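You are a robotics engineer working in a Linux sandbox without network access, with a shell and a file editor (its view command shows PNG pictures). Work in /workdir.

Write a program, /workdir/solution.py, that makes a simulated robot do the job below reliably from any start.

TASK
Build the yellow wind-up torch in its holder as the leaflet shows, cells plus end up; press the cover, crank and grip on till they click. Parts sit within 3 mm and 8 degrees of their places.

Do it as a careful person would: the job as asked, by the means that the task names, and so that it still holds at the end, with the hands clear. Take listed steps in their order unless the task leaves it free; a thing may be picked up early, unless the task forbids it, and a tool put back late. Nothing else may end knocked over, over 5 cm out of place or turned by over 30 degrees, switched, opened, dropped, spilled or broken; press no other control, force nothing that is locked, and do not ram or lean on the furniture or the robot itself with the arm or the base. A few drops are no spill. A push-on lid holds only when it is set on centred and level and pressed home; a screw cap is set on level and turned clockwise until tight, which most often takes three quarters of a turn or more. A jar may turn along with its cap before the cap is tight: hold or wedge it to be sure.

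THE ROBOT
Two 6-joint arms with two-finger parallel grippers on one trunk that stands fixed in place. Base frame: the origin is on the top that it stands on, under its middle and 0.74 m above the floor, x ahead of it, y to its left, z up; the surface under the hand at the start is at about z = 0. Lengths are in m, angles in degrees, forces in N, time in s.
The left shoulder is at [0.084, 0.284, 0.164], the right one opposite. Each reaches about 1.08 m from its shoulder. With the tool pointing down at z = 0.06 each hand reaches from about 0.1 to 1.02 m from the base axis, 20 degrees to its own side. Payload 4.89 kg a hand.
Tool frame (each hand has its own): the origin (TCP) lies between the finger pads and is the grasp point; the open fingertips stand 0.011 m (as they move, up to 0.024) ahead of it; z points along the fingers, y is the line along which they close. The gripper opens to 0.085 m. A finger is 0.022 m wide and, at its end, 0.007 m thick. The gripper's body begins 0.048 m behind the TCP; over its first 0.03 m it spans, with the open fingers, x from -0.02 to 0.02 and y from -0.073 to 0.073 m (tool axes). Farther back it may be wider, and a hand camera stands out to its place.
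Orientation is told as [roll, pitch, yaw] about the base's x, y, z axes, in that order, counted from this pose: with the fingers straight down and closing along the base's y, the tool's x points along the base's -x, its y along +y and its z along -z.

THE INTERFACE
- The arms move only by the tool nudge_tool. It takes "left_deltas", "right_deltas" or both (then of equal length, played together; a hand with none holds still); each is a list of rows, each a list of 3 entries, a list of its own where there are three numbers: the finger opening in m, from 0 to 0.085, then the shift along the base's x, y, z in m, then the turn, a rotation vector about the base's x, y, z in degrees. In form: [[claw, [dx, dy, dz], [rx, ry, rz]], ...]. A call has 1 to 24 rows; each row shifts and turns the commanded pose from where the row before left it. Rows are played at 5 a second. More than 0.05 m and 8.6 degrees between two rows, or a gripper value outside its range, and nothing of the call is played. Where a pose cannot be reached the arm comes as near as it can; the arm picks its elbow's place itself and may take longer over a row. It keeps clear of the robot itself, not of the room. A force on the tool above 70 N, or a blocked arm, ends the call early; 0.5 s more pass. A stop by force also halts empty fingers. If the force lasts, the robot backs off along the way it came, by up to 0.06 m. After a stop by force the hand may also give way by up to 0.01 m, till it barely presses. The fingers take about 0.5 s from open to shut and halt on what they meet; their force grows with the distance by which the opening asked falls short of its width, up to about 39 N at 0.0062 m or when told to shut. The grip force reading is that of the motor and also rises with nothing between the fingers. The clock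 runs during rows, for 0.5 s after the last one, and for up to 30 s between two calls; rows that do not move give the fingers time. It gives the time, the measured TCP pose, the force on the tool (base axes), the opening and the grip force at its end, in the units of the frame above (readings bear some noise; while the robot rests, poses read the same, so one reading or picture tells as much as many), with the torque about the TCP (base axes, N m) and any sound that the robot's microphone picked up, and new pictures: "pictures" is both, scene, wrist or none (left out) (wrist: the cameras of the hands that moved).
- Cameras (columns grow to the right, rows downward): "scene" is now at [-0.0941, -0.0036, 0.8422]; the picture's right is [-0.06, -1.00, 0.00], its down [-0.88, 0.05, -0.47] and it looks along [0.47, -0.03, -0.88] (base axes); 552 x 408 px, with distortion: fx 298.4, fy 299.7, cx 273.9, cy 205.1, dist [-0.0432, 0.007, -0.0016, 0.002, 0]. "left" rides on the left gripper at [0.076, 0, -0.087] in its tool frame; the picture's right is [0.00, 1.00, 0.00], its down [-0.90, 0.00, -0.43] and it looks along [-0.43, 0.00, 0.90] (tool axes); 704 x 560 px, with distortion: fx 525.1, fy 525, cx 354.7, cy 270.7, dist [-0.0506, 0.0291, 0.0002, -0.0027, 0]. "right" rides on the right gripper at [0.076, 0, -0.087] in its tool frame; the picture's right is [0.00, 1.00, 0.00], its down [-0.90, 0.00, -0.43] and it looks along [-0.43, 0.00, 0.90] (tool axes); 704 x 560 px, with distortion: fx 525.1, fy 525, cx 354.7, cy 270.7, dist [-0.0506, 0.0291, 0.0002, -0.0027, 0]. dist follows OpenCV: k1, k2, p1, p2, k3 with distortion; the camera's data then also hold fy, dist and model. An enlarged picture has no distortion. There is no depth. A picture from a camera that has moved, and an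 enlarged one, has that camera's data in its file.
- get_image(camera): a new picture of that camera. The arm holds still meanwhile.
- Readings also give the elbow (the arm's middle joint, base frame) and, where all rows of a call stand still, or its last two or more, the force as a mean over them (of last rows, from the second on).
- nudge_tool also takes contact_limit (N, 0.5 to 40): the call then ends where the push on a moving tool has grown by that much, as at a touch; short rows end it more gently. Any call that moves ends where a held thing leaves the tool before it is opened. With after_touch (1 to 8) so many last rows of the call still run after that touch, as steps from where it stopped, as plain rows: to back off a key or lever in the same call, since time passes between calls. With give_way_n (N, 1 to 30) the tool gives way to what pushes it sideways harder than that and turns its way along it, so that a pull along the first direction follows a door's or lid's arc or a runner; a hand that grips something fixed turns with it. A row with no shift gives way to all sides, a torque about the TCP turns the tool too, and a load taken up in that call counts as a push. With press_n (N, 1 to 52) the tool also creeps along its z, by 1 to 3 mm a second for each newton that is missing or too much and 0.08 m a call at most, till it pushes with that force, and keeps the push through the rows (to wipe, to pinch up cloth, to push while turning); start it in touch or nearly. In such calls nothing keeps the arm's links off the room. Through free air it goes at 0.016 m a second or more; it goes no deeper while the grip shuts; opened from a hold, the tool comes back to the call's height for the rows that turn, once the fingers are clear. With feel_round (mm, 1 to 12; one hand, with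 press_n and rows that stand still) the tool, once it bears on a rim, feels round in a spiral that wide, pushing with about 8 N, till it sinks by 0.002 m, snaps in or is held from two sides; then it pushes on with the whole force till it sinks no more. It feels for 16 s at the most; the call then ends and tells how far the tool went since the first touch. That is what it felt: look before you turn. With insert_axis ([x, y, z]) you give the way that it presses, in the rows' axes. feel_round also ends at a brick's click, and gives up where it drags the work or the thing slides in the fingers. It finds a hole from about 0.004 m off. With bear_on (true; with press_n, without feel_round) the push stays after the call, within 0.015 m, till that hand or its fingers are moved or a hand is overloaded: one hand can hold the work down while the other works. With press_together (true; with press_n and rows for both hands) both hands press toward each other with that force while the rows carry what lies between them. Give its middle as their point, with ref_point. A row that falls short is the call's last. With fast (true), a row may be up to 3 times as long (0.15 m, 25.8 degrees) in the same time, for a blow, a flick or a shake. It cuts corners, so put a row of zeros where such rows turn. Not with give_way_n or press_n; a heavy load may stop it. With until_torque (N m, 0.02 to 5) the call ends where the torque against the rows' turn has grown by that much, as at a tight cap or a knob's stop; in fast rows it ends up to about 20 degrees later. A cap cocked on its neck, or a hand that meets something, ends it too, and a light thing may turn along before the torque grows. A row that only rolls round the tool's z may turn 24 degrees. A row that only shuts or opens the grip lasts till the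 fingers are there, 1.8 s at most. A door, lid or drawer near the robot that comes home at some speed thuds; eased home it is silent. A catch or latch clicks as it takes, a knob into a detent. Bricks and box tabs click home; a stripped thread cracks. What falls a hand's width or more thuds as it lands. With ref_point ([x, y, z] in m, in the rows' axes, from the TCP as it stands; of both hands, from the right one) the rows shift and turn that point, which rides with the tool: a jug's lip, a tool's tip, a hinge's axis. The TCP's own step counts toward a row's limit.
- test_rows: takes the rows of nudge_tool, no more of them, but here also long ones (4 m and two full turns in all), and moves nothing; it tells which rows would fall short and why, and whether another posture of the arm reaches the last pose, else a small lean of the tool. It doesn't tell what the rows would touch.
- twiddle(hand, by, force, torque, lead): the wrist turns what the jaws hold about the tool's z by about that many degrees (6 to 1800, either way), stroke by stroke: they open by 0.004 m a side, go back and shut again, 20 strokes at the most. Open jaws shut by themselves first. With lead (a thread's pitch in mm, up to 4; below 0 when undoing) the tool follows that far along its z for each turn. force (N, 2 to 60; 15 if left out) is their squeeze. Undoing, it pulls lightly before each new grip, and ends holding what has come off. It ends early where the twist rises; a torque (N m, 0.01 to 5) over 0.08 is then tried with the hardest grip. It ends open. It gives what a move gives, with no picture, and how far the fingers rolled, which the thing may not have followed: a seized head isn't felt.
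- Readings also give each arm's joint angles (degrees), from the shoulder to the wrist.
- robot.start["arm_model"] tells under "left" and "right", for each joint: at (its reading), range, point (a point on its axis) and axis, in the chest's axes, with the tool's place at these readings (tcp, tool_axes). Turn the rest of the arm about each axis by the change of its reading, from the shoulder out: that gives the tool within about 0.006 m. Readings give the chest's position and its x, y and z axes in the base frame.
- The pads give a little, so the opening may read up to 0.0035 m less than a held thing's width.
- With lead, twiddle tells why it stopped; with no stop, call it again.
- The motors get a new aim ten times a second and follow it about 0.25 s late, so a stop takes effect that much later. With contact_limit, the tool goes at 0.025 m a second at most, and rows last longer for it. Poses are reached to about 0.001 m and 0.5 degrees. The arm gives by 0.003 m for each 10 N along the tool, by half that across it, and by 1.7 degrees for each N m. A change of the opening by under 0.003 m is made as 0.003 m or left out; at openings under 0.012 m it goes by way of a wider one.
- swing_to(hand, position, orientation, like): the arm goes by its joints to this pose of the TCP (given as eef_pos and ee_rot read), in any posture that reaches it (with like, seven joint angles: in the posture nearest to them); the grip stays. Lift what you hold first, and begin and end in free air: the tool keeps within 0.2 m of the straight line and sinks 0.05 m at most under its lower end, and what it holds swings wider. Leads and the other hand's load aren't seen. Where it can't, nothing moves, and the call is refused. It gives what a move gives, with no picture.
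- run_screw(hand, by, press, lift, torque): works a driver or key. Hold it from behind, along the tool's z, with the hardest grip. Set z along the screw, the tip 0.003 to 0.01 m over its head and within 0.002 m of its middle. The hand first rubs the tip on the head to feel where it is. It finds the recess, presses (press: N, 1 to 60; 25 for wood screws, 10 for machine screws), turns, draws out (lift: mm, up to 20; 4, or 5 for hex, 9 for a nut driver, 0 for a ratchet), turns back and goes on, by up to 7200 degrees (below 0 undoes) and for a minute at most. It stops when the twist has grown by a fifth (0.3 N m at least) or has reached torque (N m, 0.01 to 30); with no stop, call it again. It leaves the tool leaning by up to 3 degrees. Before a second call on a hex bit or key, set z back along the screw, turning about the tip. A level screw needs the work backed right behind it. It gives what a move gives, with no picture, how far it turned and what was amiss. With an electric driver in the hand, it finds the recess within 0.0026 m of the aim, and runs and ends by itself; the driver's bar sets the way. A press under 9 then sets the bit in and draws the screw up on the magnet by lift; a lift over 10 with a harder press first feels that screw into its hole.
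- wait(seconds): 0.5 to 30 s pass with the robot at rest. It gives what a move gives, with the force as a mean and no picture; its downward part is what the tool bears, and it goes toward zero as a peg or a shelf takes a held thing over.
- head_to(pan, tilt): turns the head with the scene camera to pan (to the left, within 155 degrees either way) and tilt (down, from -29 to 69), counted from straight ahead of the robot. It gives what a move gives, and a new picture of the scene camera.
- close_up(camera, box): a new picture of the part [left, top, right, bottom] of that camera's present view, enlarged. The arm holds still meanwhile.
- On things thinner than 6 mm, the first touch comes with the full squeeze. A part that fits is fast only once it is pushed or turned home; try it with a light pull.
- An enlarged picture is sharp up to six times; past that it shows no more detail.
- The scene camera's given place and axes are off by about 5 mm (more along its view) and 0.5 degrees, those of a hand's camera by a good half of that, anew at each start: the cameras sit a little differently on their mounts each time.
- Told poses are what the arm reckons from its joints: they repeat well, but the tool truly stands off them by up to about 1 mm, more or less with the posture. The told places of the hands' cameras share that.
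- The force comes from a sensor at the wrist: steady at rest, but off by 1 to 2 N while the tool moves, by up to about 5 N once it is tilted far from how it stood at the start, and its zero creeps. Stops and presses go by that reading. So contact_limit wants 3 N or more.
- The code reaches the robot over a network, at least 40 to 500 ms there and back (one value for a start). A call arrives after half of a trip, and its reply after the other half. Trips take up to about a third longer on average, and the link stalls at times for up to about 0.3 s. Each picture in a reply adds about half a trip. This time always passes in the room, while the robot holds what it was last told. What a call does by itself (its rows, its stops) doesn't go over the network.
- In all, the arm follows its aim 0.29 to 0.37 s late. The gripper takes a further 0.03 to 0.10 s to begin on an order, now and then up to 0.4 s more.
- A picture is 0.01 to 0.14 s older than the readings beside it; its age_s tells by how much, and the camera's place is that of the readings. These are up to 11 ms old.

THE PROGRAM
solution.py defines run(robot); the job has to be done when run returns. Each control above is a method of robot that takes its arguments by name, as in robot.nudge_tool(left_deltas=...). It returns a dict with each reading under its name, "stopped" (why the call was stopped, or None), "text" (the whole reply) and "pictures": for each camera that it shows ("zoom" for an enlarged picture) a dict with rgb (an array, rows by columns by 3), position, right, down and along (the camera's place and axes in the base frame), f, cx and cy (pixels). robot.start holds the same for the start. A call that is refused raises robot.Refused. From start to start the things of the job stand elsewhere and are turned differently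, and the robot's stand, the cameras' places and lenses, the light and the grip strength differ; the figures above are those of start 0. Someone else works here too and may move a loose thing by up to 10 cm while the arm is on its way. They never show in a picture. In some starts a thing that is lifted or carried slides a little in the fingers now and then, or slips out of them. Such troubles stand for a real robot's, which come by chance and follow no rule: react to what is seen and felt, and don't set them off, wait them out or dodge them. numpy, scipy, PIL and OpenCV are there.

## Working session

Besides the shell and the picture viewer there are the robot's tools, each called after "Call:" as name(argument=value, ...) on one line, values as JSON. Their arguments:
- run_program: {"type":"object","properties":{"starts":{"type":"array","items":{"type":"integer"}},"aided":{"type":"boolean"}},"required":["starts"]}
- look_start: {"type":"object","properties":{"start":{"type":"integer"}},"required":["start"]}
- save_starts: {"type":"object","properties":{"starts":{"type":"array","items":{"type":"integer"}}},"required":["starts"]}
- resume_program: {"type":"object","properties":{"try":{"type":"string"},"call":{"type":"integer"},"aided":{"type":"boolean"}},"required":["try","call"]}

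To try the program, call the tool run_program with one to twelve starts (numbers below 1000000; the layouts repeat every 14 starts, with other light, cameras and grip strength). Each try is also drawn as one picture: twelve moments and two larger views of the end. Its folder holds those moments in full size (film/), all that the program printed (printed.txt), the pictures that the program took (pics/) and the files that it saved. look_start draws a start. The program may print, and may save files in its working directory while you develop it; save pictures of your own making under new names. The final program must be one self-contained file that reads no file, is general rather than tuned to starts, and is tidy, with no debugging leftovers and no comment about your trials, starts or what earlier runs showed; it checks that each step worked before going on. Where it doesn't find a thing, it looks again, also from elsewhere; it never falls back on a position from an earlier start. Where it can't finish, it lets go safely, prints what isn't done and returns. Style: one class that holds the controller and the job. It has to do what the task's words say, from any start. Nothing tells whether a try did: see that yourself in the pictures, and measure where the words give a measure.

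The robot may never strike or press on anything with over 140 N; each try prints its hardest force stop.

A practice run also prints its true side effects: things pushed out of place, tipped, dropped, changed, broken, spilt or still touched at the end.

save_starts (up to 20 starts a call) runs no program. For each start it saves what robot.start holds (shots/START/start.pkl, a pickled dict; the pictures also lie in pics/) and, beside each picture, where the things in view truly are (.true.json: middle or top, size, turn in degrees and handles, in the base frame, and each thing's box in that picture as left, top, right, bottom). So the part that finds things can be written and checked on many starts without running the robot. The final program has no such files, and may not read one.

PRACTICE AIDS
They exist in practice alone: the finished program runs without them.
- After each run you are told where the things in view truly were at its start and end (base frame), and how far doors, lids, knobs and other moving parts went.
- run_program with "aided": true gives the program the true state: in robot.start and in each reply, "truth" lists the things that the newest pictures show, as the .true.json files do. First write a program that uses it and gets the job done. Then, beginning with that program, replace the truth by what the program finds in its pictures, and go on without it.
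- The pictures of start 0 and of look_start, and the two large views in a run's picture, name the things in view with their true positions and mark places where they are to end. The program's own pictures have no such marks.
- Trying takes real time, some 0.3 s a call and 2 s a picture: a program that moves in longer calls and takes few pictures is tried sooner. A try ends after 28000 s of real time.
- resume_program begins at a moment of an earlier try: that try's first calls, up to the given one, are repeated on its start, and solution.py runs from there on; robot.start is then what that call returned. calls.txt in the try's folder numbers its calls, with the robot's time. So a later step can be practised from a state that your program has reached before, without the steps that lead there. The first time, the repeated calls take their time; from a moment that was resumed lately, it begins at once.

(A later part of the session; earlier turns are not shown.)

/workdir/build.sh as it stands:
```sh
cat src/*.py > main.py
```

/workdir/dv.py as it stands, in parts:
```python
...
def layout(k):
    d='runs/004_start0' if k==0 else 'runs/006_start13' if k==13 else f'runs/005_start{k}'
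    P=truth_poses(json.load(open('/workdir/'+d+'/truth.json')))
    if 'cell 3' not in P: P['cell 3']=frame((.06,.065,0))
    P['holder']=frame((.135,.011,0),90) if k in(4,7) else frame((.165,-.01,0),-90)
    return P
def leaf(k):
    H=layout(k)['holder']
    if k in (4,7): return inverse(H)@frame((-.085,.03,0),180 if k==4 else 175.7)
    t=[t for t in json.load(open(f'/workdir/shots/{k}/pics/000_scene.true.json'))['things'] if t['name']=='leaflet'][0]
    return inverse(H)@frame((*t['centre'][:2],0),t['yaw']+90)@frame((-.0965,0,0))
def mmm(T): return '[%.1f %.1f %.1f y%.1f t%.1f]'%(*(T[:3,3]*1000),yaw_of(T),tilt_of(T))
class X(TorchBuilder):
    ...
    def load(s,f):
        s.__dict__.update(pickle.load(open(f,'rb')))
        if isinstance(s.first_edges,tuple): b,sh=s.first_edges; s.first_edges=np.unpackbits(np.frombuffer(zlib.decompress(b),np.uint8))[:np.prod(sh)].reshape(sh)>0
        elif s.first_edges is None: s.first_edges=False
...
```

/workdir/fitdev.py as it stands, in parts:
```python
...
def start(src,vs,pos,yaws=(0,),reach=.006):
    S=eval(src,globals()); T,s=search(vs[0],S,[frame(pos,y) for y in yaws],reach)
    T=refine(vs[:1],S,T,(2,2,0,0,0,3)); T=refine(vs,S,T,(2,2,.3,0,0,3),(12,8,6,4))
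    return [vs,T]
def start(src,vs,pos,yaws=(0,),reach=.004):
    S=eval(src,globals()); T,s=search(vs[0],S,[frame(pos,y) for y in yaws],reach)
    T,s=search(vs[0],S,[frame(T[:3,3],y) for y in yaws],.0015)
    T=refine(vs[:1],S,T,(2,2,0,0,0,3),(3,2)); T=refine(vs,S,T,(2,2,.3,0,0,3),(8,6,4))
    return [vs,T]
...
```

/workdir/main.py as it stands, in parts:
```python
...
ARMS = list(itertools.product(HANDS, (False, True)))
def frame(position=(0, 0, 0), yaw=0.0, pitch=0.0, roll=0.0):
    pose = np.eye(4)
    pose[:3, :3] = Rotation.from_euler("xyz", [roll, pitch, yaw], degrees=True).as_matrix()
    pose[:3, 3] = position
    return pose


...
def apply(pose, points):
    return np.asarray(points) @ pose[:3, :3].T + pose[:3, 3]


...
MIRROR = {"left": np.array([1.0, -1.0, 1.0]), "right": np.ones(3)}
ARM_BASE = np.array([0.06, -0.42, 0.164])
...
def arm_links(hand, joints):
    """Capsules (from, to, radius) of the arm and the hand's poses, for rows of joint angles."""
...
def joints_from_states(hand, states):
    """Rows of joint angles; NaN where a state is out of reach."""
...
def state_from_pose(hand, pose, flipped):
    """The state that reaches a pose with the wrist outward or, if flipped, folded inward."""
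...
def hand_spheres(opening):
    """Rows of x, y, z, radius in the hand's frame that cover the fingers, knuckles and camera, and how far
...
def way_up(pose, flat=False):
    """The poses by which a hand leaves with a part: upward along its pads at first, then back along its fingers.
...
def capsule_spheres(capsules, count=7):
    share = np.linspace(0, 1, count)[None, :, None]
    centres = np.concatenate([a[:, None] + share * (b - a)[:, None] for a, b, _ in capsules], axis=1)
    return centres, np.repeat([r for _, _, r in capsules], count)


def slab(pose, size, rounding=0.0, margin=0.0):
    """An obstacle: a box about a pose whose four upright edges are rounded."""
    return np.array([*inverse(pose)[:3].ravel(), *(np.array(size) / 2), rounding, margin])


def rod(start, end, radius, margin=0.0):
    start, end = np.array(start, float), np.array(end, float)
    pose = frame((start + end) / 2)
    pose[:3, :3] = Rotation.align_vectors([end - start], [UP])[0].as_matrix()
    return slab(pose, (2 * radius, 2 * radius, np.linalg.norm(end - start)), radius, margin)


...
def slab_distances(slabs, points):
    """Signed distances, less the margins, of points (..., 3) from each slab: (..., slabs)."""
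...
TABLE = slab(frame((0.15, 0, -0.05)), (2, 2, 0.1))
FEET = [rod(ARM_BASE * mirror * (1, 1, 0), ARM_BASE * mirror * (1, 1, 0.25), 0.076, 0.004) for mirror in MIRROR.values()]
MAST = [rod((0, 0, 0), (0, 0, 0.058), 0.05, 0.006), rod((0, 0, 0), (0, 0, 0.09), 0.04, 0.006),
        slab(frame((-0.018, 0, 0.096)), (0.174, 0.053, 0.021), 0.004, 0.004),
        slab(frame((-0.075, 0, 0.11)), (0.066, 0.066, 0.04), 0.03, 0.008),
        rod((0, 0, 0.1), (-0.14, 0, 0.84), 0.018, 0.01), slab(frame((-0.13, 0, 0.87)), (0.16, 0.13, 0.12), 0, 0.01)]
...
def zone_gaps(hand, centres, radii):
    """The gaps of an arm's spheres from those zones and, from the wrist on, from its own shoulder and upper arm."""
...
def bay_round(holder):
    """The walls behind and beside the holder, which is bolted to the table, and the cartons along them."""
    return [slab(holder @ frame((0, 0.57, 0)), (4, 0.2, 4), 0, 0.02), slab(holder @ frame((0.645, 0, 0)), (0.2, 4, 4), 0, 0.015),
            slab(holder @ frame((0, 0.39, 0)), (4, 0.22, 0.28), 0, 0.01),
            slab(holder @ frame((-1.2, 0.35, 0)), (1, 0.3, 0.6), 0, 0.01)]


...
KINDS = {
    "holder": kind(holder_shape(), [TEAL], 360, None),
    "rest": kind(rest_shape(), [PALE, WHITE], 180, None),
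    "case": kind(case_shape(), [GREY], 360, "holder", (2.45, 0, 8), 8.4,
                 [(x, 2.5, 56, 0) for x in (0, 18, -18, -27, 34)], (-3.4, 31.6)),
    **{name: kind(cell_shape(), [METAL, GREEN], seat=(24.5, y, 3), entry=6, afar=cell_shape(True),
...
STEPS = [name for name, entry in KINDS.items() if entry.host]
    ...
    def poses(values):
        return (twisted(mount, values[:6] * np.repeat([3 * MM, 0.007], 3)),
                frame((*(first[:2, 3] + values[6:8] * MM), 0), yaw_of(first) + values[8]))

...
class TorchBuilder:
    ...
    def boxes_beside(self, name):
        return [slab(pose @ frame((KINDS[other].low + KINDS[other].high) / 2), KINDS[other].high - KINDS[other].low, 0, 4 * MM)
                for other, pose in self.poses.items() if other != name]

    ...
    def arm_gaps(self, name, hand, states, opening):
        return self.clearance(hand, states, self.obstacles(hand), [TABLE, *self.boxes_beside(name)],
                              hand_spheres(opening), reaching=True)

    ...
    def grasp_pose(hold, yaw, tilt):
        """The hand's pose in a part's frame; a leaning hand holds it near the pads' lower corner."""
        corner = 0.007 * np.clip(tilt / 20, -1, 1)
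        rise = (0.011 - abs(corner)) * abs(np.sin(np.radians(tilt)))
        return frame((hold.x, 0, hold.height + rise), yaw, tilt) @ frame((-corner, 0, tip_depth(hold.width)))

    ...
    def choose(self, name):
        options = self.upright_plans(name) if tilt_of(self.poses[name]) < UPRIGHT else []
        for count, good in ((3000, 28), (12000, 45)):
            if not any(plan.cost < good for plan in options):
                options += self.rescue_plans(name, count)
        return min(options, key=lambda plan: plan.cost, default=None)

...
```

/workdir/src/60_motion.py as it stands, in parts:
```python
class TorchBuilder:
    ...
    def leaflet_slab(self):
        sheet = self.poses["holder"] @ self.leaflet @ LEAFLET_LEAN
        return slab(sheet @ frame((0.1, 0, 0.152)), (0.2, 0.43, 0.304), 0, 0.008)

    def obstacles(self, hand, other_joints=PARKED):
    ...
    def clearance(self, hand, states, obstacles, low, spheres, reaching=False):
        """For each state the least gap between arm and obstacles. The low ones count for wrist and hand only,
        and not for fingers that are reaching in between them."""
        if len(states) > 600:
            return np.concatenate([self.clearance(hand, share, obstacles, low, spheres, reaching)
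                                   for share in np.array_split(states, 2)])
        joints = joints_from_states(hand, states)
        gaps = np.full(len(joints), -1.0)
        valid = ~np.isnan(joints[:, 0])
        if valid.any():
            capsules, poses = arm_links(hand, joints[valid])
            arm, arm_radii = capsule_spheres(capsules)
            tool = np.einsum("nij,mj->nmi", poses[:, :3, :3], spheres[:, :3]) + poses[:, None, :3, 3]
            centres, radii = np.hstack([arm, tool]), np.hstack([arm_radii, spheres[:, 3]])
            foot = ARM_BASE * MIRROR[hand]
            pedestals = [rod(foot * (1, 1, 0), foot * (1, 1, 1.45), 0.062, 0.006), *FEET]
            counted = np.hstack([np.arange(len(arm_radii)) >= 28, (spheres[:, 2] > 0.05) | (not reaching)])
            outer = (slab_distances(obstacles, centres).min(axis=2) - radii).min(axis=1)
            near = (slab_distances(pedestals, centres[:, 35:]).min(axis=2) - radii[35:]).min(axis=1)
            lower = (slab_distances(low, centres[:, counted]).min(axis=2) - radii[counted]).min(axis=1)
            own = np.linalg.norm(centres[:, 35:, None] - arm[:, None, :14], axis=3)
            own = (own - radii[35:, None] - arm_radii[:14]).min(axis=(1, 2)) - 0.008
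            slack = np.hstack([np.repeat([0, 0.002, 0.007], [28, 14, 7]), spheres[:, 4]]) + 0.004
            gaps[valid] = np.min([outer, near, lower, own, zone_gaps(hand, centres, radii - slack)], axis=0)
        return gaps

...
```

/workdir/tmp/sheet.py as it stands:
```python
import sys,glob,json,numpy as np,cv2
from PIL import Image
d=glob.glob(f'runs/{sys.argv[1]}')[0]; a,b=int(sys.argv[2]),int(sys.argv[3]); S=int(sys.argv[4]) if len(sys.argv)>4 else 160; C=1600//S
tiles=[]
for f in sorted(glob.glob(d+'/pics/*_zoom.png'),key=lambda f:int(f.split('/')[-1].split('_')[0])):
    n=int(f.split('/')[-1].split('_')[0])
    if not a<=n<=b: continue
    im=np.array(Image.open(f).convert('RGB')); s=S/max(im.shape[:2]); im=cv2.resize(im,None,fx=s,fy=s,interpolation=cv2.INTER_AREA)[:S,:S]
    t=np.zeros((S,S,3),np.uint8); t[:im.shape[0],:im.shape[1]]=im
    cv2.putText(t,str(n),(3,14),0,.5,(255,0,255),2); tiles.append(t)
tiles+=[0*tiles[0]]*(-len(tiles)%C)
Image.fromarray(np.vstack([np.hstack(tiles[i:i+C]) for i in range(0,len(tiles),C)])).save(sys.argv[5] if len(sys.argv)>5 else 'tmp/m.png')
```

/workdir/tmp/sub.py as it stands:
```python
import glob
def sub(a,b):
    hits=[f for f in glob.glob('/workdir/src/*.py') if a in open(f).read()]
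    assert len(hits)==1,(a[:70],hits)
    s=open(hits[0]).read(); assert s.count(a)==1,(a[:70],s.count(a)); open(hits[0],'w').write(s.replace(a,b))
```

View /workdir/tmp/m217.png

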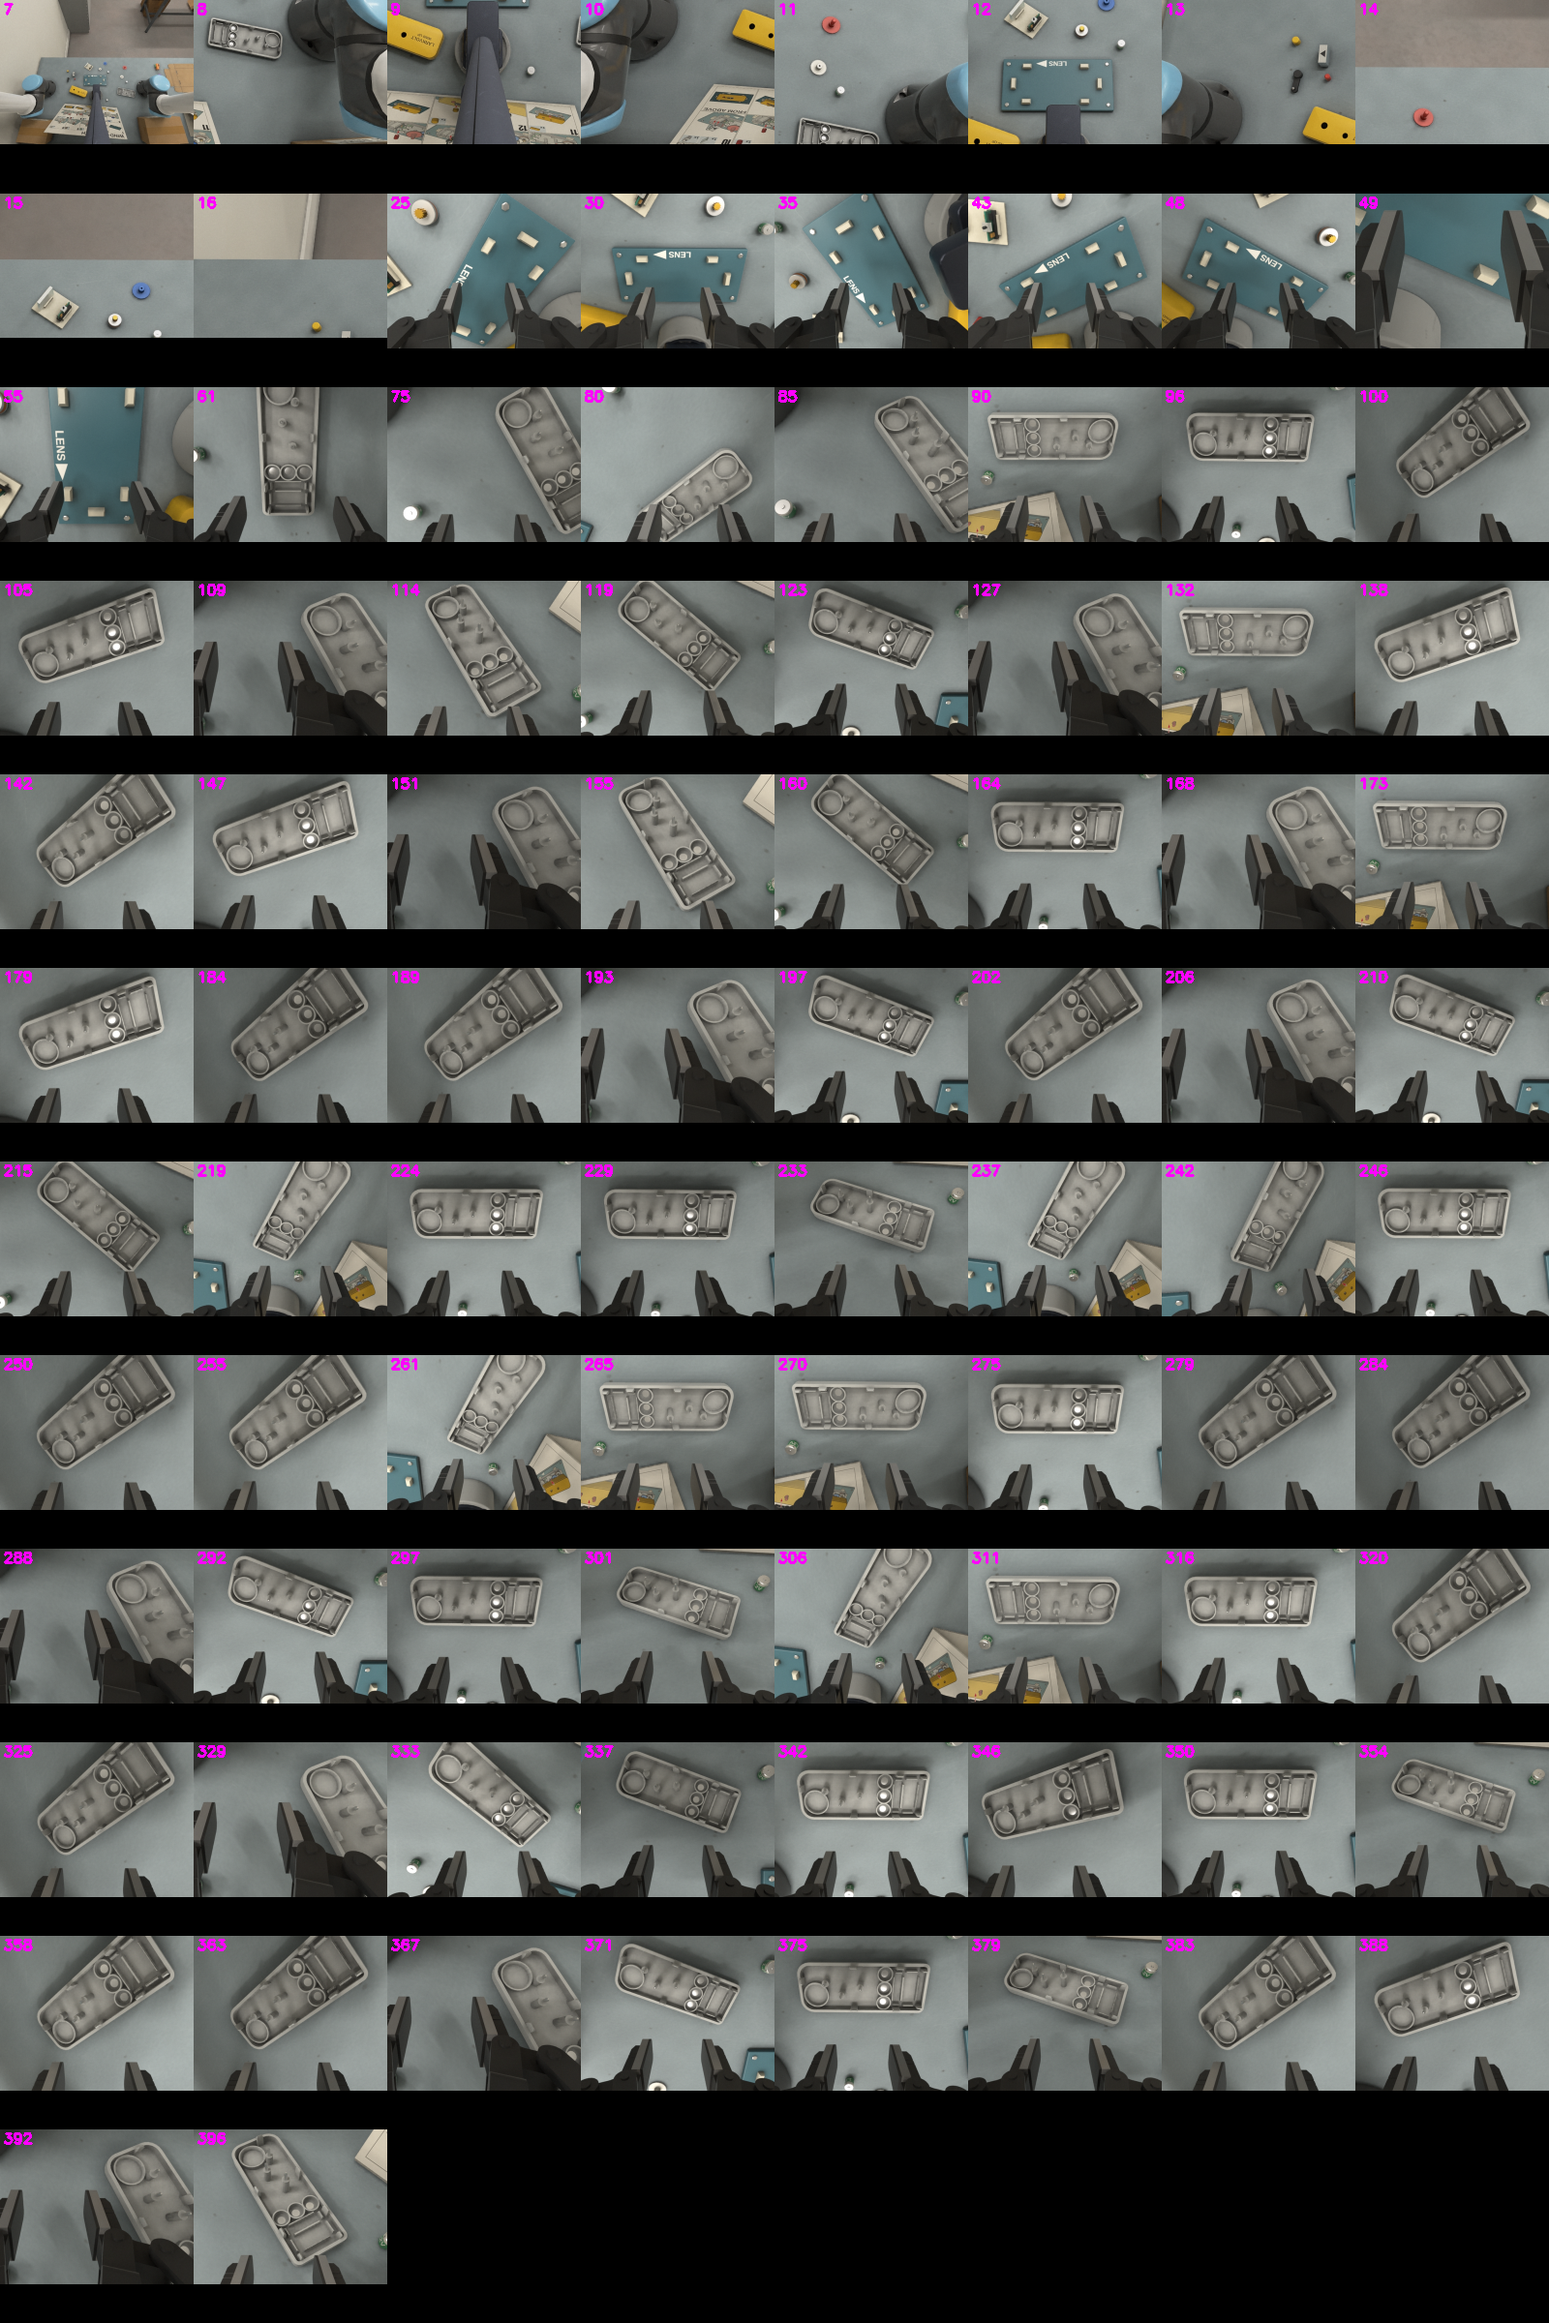

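View /workdir/runs/037_start217/film.png

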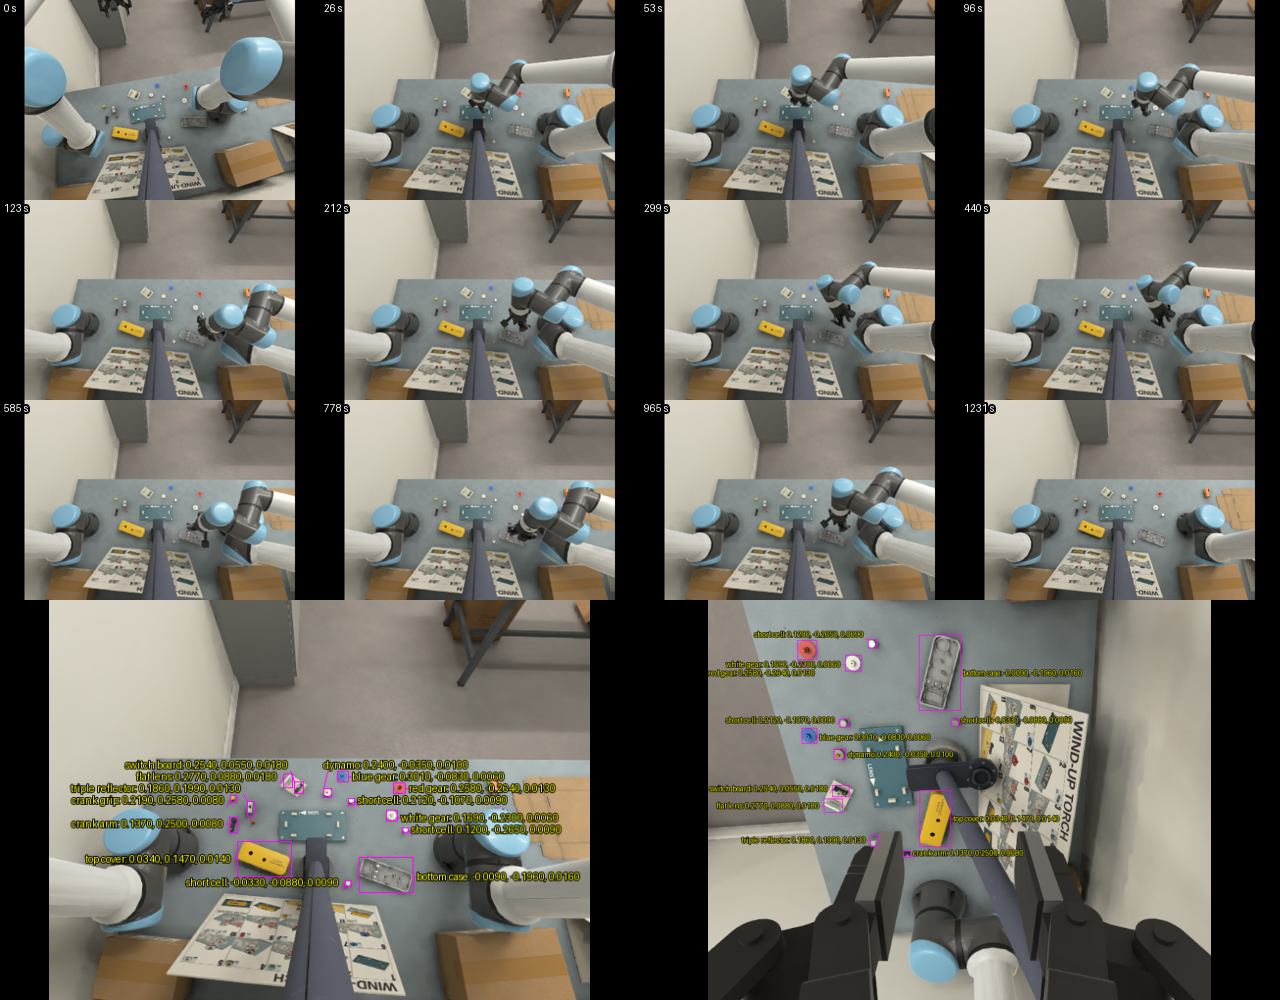

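```bash
cd /workdir && ls shots | tr '\n' ' '; ls tmp/*.py | tr '\n' ' '; cat par.sh; cat > tmp/off.py <<'E'
import sys; sys.path.insert(0,'/workdir')
from dv import *
class R:
    Refused=Exception
def builder(k):
    r=R(); r.start=pickle.load(open(f'/workdir/shots/{k}/start.pkl','rb'))
    b=X(r); b.say=lambda *a:None; b.poses=layout(k); b.leaflet=leaf(k); b.hand='right'; b.flipped=lambda:False
    return b
if __name__=='__main__':
    b=builder(7); print('leaflet',mmm(b.poses['holder']@b.leaflet)); print({n:mmm(p) for n,p in b.poses.items() if n[:4]=='cell'})
    b.poses['cell 1']=frame((-.033,-.088,0)); b.poses['cell 2']=frame((.212,-.107,0)); b.poses['cell 3']=frame((.12,-.265,0))
    b.poses['case']=frame((-.009,-.196,0),70)
    t=time.time(); p=b.choose('case'); print(p and (p.cost,p.arm,mmm(p.grasp),p.seating),time.time()-t)
    E=KINDS['case']
    for hold in E.holds:
      for yaw in (0,180):
        row=[]
        for tilt in (-42,-30,-20,-10,0,10,20,30,42):
            way=way_up(b.poses['case']@b.grasp_pose(hold,yaw,tilt))
            g=[b.arm_gaps('case',h,np.array([state_from_pose(h,q,f) for q in way]),.068).min() for h,f in ARMS]
            row.append('%5.0f%s'%(max(g)*1000,'lLrR'[int(np.argmax(g))]))
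        print('%4.0f %3d'%(hold.x*1000,yaw),*row)
E
python tmp/off.py
```

```text
0 1 10 11 12 13 2 3 4 5 6 7 8 9 tmp/47_old.py tmp/c1.py tmp/c2.py tmp/c9.py tmp/col_sol.py tmp/drop_sol.py tmp/f1.py tmp/f2.py tmp/f3.py tmp/final.py tmp/g1.py tmp/g2.py tmp/h1.py tmp/h10.py tmp/h2.py tmp/h3.py tmp/h4.py tmp/h5.py tmp/h6.py tmp/h7.py tmp/h7b.py tmp/h8.py tmp/h9.py tmp/inside.py tmp/p1.py tmp/p2.py tmp/p3.py tmp/p4.py tmp/p5.py tmp/p6.py tmp/phys1.py tmp/phys2.py tmp/pl.py tmp/r1.py tmp/r2.py tmp/r3.py tmp/r4.py tmp/r5.py tmp/res_sol.py tmp/s1.py tmp/s2.py tmp/s3.py tmp/s4.py tmp/s5.py tmp/s6.py tmp/s7.py tmp/s8.py tmp/s9.py tmp/sc.py tmp/sheet.py tmp/solution_036.py tmp/solution_037.py tmp/sub.py tmp/t1.py tmp/t2.py tmp/t3.py tmp/t4.py tmp/t5.py tmp/t6.py tmp/t9.py tmp/way.py # par.sh script args: runs part 0 and 1 in parallel
s=$1; shift
OMP_NUM_THREADS=1 python $s 0 "$@" > tmp/o0.txt 2>&1 & OMP_NUM_THREADS=1 python $s 1 "$@" > tmp/o1.txt 2>&1; wait; cat tmp/o0.txt tmp/o1.txt
leaflet [-85.0 30.0 0.0 y175.7 t0.0]
{'cell 1': '[-33.0 -88.0 0.0 y117.0 t0.0]', 'cell 2': '[120.0 -265.0 0.0 y-166.0 t0.0]', 'cell 3': '[212.0 -107.0 0.0 y125.0 t0.0]'}
None 17.25414729118347
   0   0   -63R   -33l   -11l   -11l   -11l    -5r    -4r    -4r    -4r
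   0 180   -18L    -8L    -4R    -5R    -5R    -5R    -6R   -28R   -63R
  18   0   -69l   -15l   -11l   -11l    -5r    -5r    -4r    -4r    -4r
  18 180   -35L   -11L    -4R    -5R    -5R    -5R    -6R   -15l   -56R
 -18   0   -65R   -50l   -23l   -11l   -11l    -5r    -5r    -4r    -4r
 -18 180    -7L    -9L    -5R    -5R    -5R    -6R   -11R   -38R   -65R
 -27   0   -64R   -59l   -31l   -14l   -11l    -5r    -5r    -4r    -4r
 -27 180    -8L    -9L    -5R    -5R    -5R    -6R   -11l   -42R   -64R
  34   0   -53l   -11l   -11l   -11l    -5r    -4r    -4r    -4r    -4r
  34 180   -44L   -24L    -4R    -4R    -5R    -5R    -6R    -7R   -47R
```

```bash
cd /workdir && cat > tmp/off2.py <<'E'
import sys; sys.path.insert(0,'/workdir/tmp')
from off import *
def parts(b,hand,flipped,pose,opening):
    st=state_from_pose(hand,pose,flipped); j=joints_from_states(hand,st)
    if np.isnan(j[0,0]): return 'unreach'
    spheres=hand_spheres(opening); obstacles=b.obstacles(hand); low=[TABLE,*b.boxes_beside('case')]
    capsules,poses=arm_links(hand,j); arm,ar=capsule_spheres(capsules)
    tool=np.einsum("nij,mj->nmi",poses[:,:3,:3],spheres[:,:3])+poses[:,None,:3,3]
    c,r=np.hstack([arm,tool]),np.hstack([ar,spheres[:,3]]); foot=ARM_BASE*MIRROR[hand]
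    ped=[rod(foot*(1,1,0),foot*(1,1,1.45),0.062,0.006),*FEET]
    o=slab_distances(obstacles,c)[0]-r[:,None]; io=np.unravel_index(o.argmin(),o.shape)
    near=(slab_distances(ped,c[:,35:]).min(axis=2)-r[35:]).min()
    own=np.linalg.norm(c[:,35:,None]-arm[:,None,:14],axis=3); own=(own-r[35:,None]-ar[:14]).min()-.008
    slack=np.hstack([np.repeat([0,.002,.007],[28,14,7]),spheres[:,4]])+.004
    z=zone_gaps(hand,c,r-slack)[0]
    rr=r-slack; sh=c[:,:1]+1.06*(c[:,:7]-c[:,:1])
    zs=[(np.linalg.norm(c[:,28:,None]-l[:,None],axis=3).min(axis=2)-rad-rr[28:])[0] for l,rad in((sh,.088),(c[:,7:14],.082))]
    return 'outer %.0f(s%d,o%d) near %.0f own %.0f zone %.0f shoulder %.0f(s%d) upper %.0f(s%d) j %s'%(o.min()*1000,*io,near*1000,own*1000,z*1000,zs[0].min()*1000,zs[0].argmin()+28,zs[1].min()*1000,zs[1].argmin()+28,np.round(j[0]).astype(int))
if __name__=='__main__':
    b=builder(7); b.poses['case']=frame((-.009,-.196,0),70); E=KINDS['case']
    for hi in (0,4):
     for yaw,tilt,arms in ((0,0,ARMS),(0,20,ARMS[2:3]),(0,42,ARMS[2:3]),(180,0,ARMS),(180,-20,ARMS[3:])):
        way=way_up(b.poses['case']@b.grasp_pose(E.holds[hi],yaw,tilt))
        for h,f in arms:
            for q in (way[0],): print(hi,yaw,tilt,h,f,parts(b,h,f,q,.068))
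E
python tmp/off2.py
```

```text
0 0 0 left False outer -11(s6,o8) near 97 own 263 zone 26 shoulder 369(s35) upper 247(s35) j [ 84  31 102 133  90 154]
0 0 0 left True unreach
0 0 0 right False unreach
0 0 0 right True unreach
0 0 20 right False outer -4(s6,o8) near 105 own 46 zone 55 shoulder 55(s49) upper 61(s49) j [ 72 -11 150 119  89   1]
0 0 42 right False outer -4(s6,o8) near 124 own 102 zone 29 shoulder 111(s49) upper 117(s49) j [ 71   7 136 101  89   1]
0 180 0 left False outer -11(s6,o8) near 109 own 263 zone 26 shoulder 369(s35) upper 247(s35) j [ 84  31 102 133  90 -26]
0 180 0 left True unreach
0 180 0 right False unreach
0 180 0 right True outer -5(s6,o8) near 109 own 62 zone 51 shoulder 71(s51) upper 55(s41) j [ 72   9 136 -35 -90   2]
0 180 -20 right True outer -4(s6,o8) near 120 own 94 zone 29 shoulder 103(s51) upper 98(s41) j [ 72  23 126 -51 -89   1]
4 0 0 left False outer -24(s35,o4) near 114 own 252 zone -2 shoulder 336(s35) upper 236(s35) j [ 82  27 108 135  90 152]
4 0 0 left True outer -10(s6,o8) near 114 own 193 zone 9 shoulder 448(s95) upper 182(s42) j [ 82  49  68 -63 -90 -28]
4 0 0 right False outer -5(s6,o8) near 62 own 25 zone 9 shoulder 19(s35) upper 9(s35) j [ 72 -16 158 142  90   2]
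4 0 0 right True unreach
4 0 20 right False outer -4(s6,o8) near 130 own 79 zone 55 shoulder 88(s49) upper 87(s35) j [ 71  -5 145 120  90   1]
4 0 42 right False outer -4(s6,o8) near 154 own 136 zone 14 shoulder 145(s49) upper 150(s49) j [ 71  11 132 100  89   1]
4 180 0 left False outer -24(s35,o4) near 140 own 252 zone -2 shoulder 336(s35) upper 236(s35) j [ 82  27 108 135  90 -28]
4 180 0 left True outer -10(s6,o8) near 140 own 193 zone 9 shoulder 405(s49) upper 182(s42) j [ 82  49  68 -63 -90 152]
4 180 0 right False unreach
4 180 0 right True outer -5(s6,o8) near 139 own 94 zone 38 shoulder 103(s51) upper 79(s41) j [ 72  13 131 -37 -90   2]
4 180 -20 right True outer -4(s49,o1) near 150 own 127 zone 22 shoulder 136(s51) upper 117(s41) j [ 71  26 121 -53 -90   1]
```

```bash
cd /workdir && python - <<'E'
import json,glob
seen=set()
for k in range(14):
    for f in glob.glob(f'shots/{k}/pics/*.true.json'):
        for t in json.load(open(f))['things']:
            if t['name'] in ('bottom case','short cell','dynamo','white gear','blue gear','red gear','switch board','triple reflector','flat lens','top cover','crank arm','crank grip','push button','slotted rest'): continue
            key=(t['name'],k in(4,7)) if t['name']!='leaflet' else (t['name'],k)
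            if key not in seen: seen.add(key); print(k,{a:b for a,b in t.items() if a not in('box','handles')})
E
```

```text
0 {'name': 'gear carton', 'centre': [0.53, 0.44, 0.065], 'size': [0.24, 0.15, 0.13], 'yaw': -87.0, 'tilt': 0, 'foot_top_z': [0.0, 0.13]}
0 {'name': 'leaflet', 'centre': [0.427, 0.084, 0.133], 'size': [0.42, 0.193, 0.265], 'yaw': -88.0, 'tilt': 0, 'foot_top_z': [0.0, 0.265]}
0 {'name': 'dynamo carton', 'centre': [0.54, -0.41, 0.05], 'size': [0.19, 0.13, 0.1], 'yaw': -94.0, 'tilt': 0, 'foot_top_z': [0.0, 0.1]}
1 {'name': 'leaflet', 'centre': [0.428, 0.041, 0.133], 'size': [0.42, 0.193, 0.265], 'yaw': -90.0, 'tilt': 0, 'foot_top_z': [0.0, 0.265]}
2 {'name': 'leaflet', 'centre': [0.44, -0.059, 0.133], 'size': [0.42, 0.193, 0.265], 'yaw': -95.0, 'tilt': 0, 'foot_top_z': [0.0, 0.265]}
3 {'name': 'leaflet', 'centre': [0.477, -0.001, 0.133], 'size': [0.42, 0.193, 0.265], 'yaw': -80.0, 'tilt': 0, 'foot_top_z': [0.0, 0.265]}
3 {'name': 'adapter', 'centre': [0.253, 0.566, 0.011], 'size': [0.06, 0.034, 0.022], 'yaw': 4.0, 'tilt': 0, 'foot_top_z': [0.0, 0.022]}
5 {'name': 'leaflet', 'centre': [0.443, -0.054, 0.133], 'size': [0.42, 0.193, 0.265], 'yaw': -87.0, 'tilt': 0, 'foot_top_z': [0.0, 0.265]}
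6 {'name': 'leaflet', 'centre': [0.464, -0.052, 0.133], 'size': [0.42, 0.193, 0.265], 'yaw': -98.0, 'tilt': 0, 'foot_top_z': [0.0, 0.265]}
8 {'name': 'leaflet', 'centre': [0.483, -0.071, 0.133], 'size': [0.42, 0.193, 0.265], 'yaw': -91.0, 'tilt': 0, 'foot_top_z': [0.0, 0.265]}
9 {'name': 'leaflet', 'centre': [0.474, 0.011, 0.133], 'size': [0.42, 0.193, 0.265], 'yaw': -97.0, 'tilt': 0, 'foot_top_z': [0.0, 0.265]}
10 {'name': 'leaflet', 'centre': [0.509, 0.019, 0.133], 'size': [0.42, 0.193, 0.265], 'yaw': -92.0, 'tilt': 0, 'foot_top_z': [0.0, 0.265]}
11 {'name': 'leaflet', 'centre': [0.447, -0.002, 0.133], 'size': [0.42, 0.193, 0.265], 'yaw': -92.0, 'tilt': 0, 'foot_top_z': [0.0, 0.265]}
12 {'name': 'leaflet', 'centre': [0.465, -0.028, 0.133], 'size': [0.42, 0.193, 0.265], 'yaw': -101.0, 'tilt': 0, 'foot_top_z': [0.0, 0.265]}
13 {'name': 'leaflet', 'centre': [0.491, -0.044, 0.133], 'size': [0.42, 0.193, 0.265], 'yaw': -93.0, 'tilt': 0, 'foot_top_z': [0.0, 0.265]}
```

```bash
cd /workdir && python - <<'E'
import sys; sys.path.insert(0,'tmp')
from sub import sub
sub('''            outer = (slab_distances(obstacles, centres).min(axis=2) - radii).min(axis=1)
''','''            outer = (slab_distances(obstacles, centres[:, 8:]).min(axis=2) - radii[8:]).min(axis=1)
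''')
sub('''        """For each state the least gap between arm and obstacles. The low ones count for wrist and hand only,
        and not for fingers that are reaching in between them."""''','''        """For each state the least gap between the obstacles and the arm beyond its shoulder. The low ones count
        for wrist and hand only, and not for fingers that are reaching in between them."""''')
E
sh build.sh; python tmp/off.py | sed -n 3,5p
cat > tmp/cov.py <<'E'
import sys; sys.path.insert(0,'/workdir/tmp')
from off import *
part,N,seed=int(sys.argv[1]),int(sys.argv[2]),int(sys.argv[3])
def state(k,name):
    b=builder(k)
    for n in STEPS[:STEPS.index(name)]: b.poses[n]=b.poses[KINDS[n].host]@KINDS[n].seat; b.built.append(n)
    return b
def displaced(b,name,rng):
    group=['rest']+[n for n in('board','lens') if n not in b.built] if name in('board','lens') else [name]
    others=cKDTree(np.vstack([apply(p,KINDS[n].cloud) for n,p in b.poses.items() if n not in group])[:,:2])
    fixed=[*MAST,*FEET,b.leaflet_slab(),slab(b.poses["holder"]@frame((0,-0.42,0)),(2,0.4,1)),*bay_round(b.poses["holder"])]
    for _ in range(200):
        a=rng.uniform(0,2*np.pi); d=rng.uniform(.04,.1)*np.array([np.cos(a),np.sin(a),0]); c=b.poses[group[0]][:3,3]*(1,1,0)
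        T=frame(c+d,rng.uniform(-15,15))@frame(-c); pts=apply(T@b.poses[group[0]],KINDS[group[0]].cloud)
        if others.query(pts[:,:2])[0].min()>.012 and slab_distances(fixed,pts).min()>.008:
            for n in group: b.poses[n]=T@b.poses[n]
            return True
if __name__=='__main__':
  out=open(f'/workdir/tmp/cov{seed}_{part}.txt','w')
  for i in range(N):
    for k in range(part,14,2):
        for name in STEPS:
            b=state(k,name)
            if name not in b.poses or not displaced(b,name,np.random.default_rng([seed,i,k,STEPS.index(name)])): continue
            t=time.time(); p=b.choose(name)
            print(i,k,name.replace(' ','_'),'%.1f'%(p.cost if p else 999),'none' if p is None else 'rescue' if p.goal is None else 'seat' if p.seating else 'stage','%.0fs'%(time.time()-t),mmm(b.poses[name]),file=out,flush=True)
E
(timeout 3400 sh par.sh tmp/cov.py 4 1 > tmp/cov.log 2>&1 &) ; sleep 5; echo started
```

```text
(np.float64(10.034492999867714), ('right', False), '[18.1 0.0 24.5 y0.0 t20.0]', True) 2.337698221206665
   0   0   -63R   -33l    -6l    12l     5l    25r    40r    24r     5r
   0 180   -18L     2L    19L     9R    28R    38l    18l   -28R   -63R
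started
```

View /workdir/tmp/inside0.png

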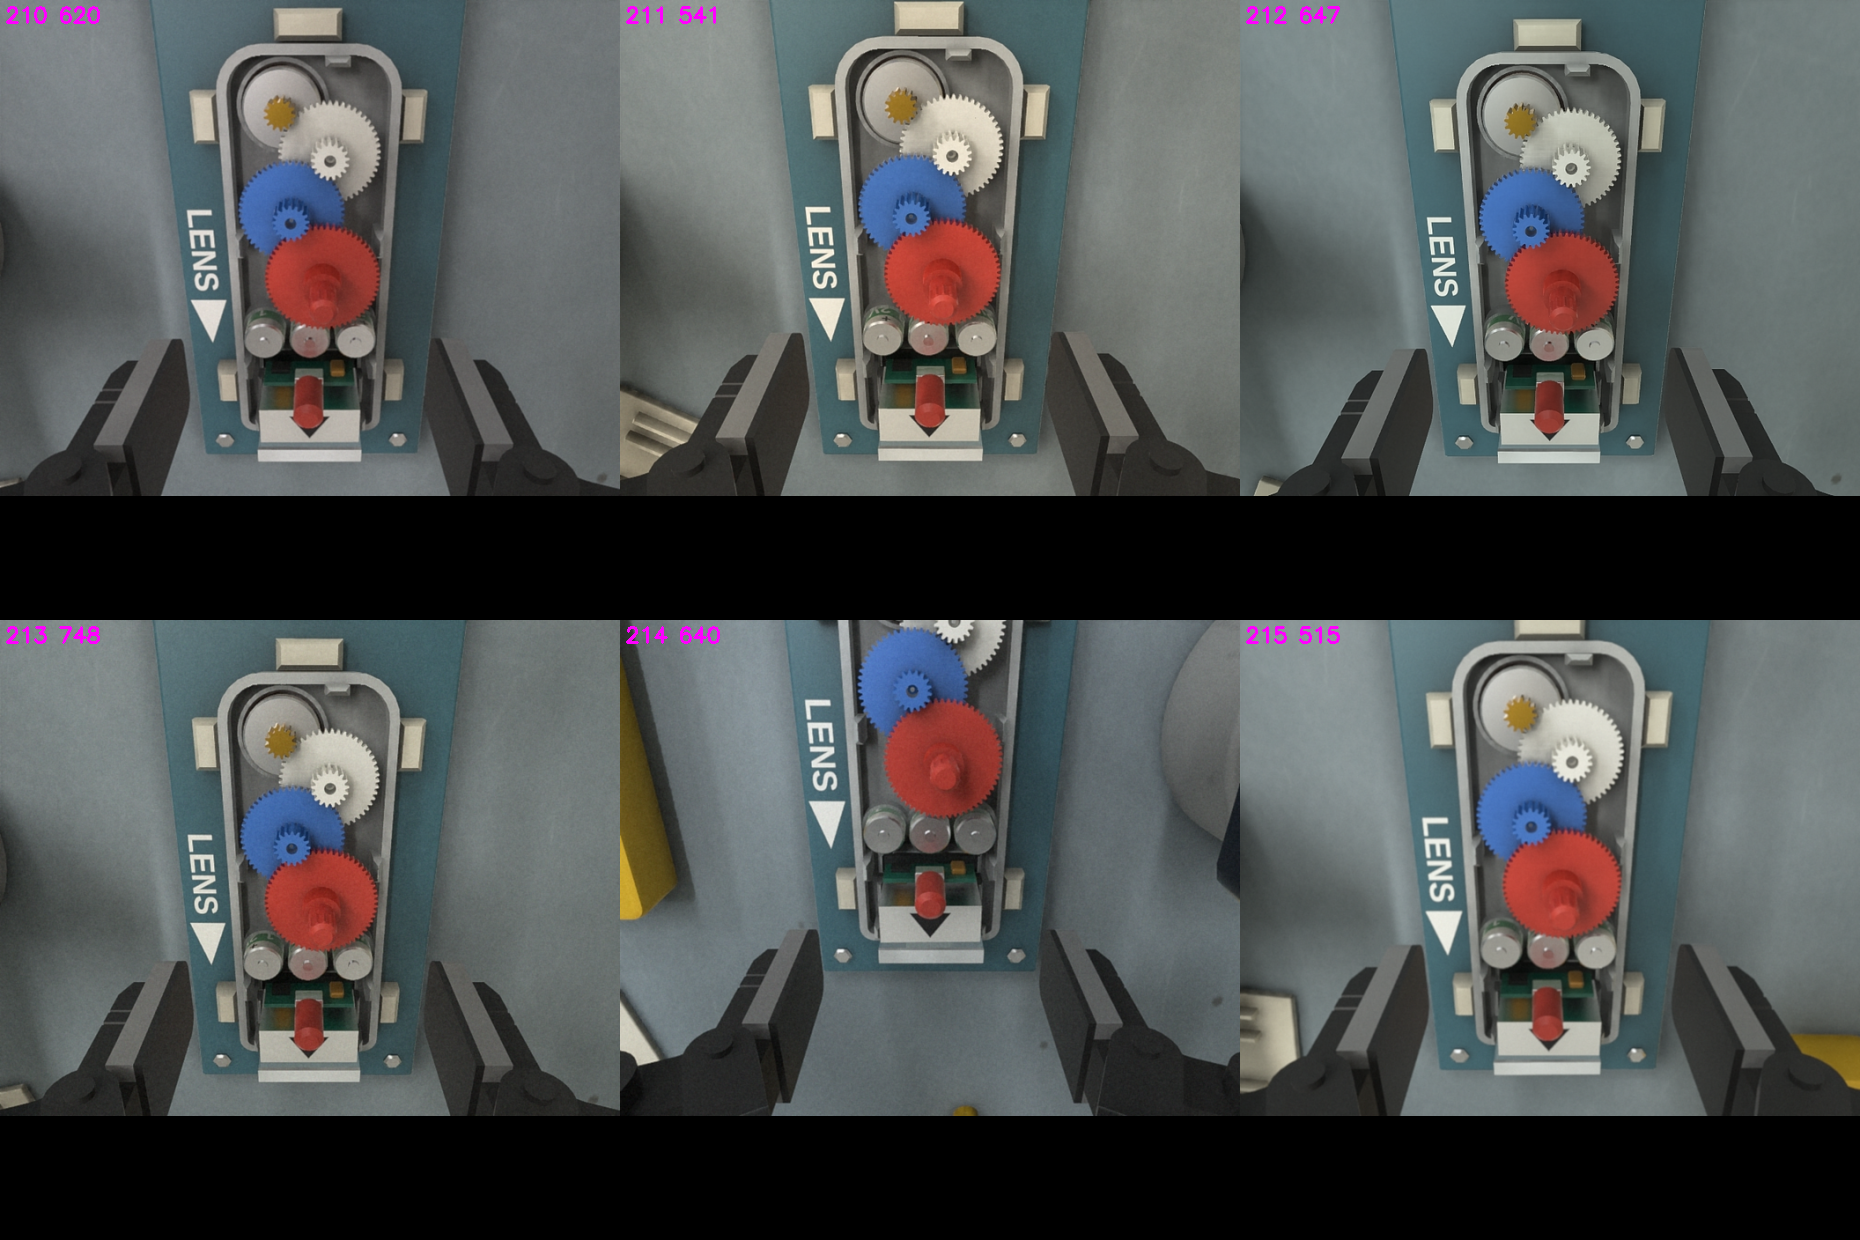

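```bash
cd /workdir && python tmp/sheet.py 037_start213 560 750 200 tmp/m.png && cat tmp/cov1_*.txt | wc -l
```

```text
58
```

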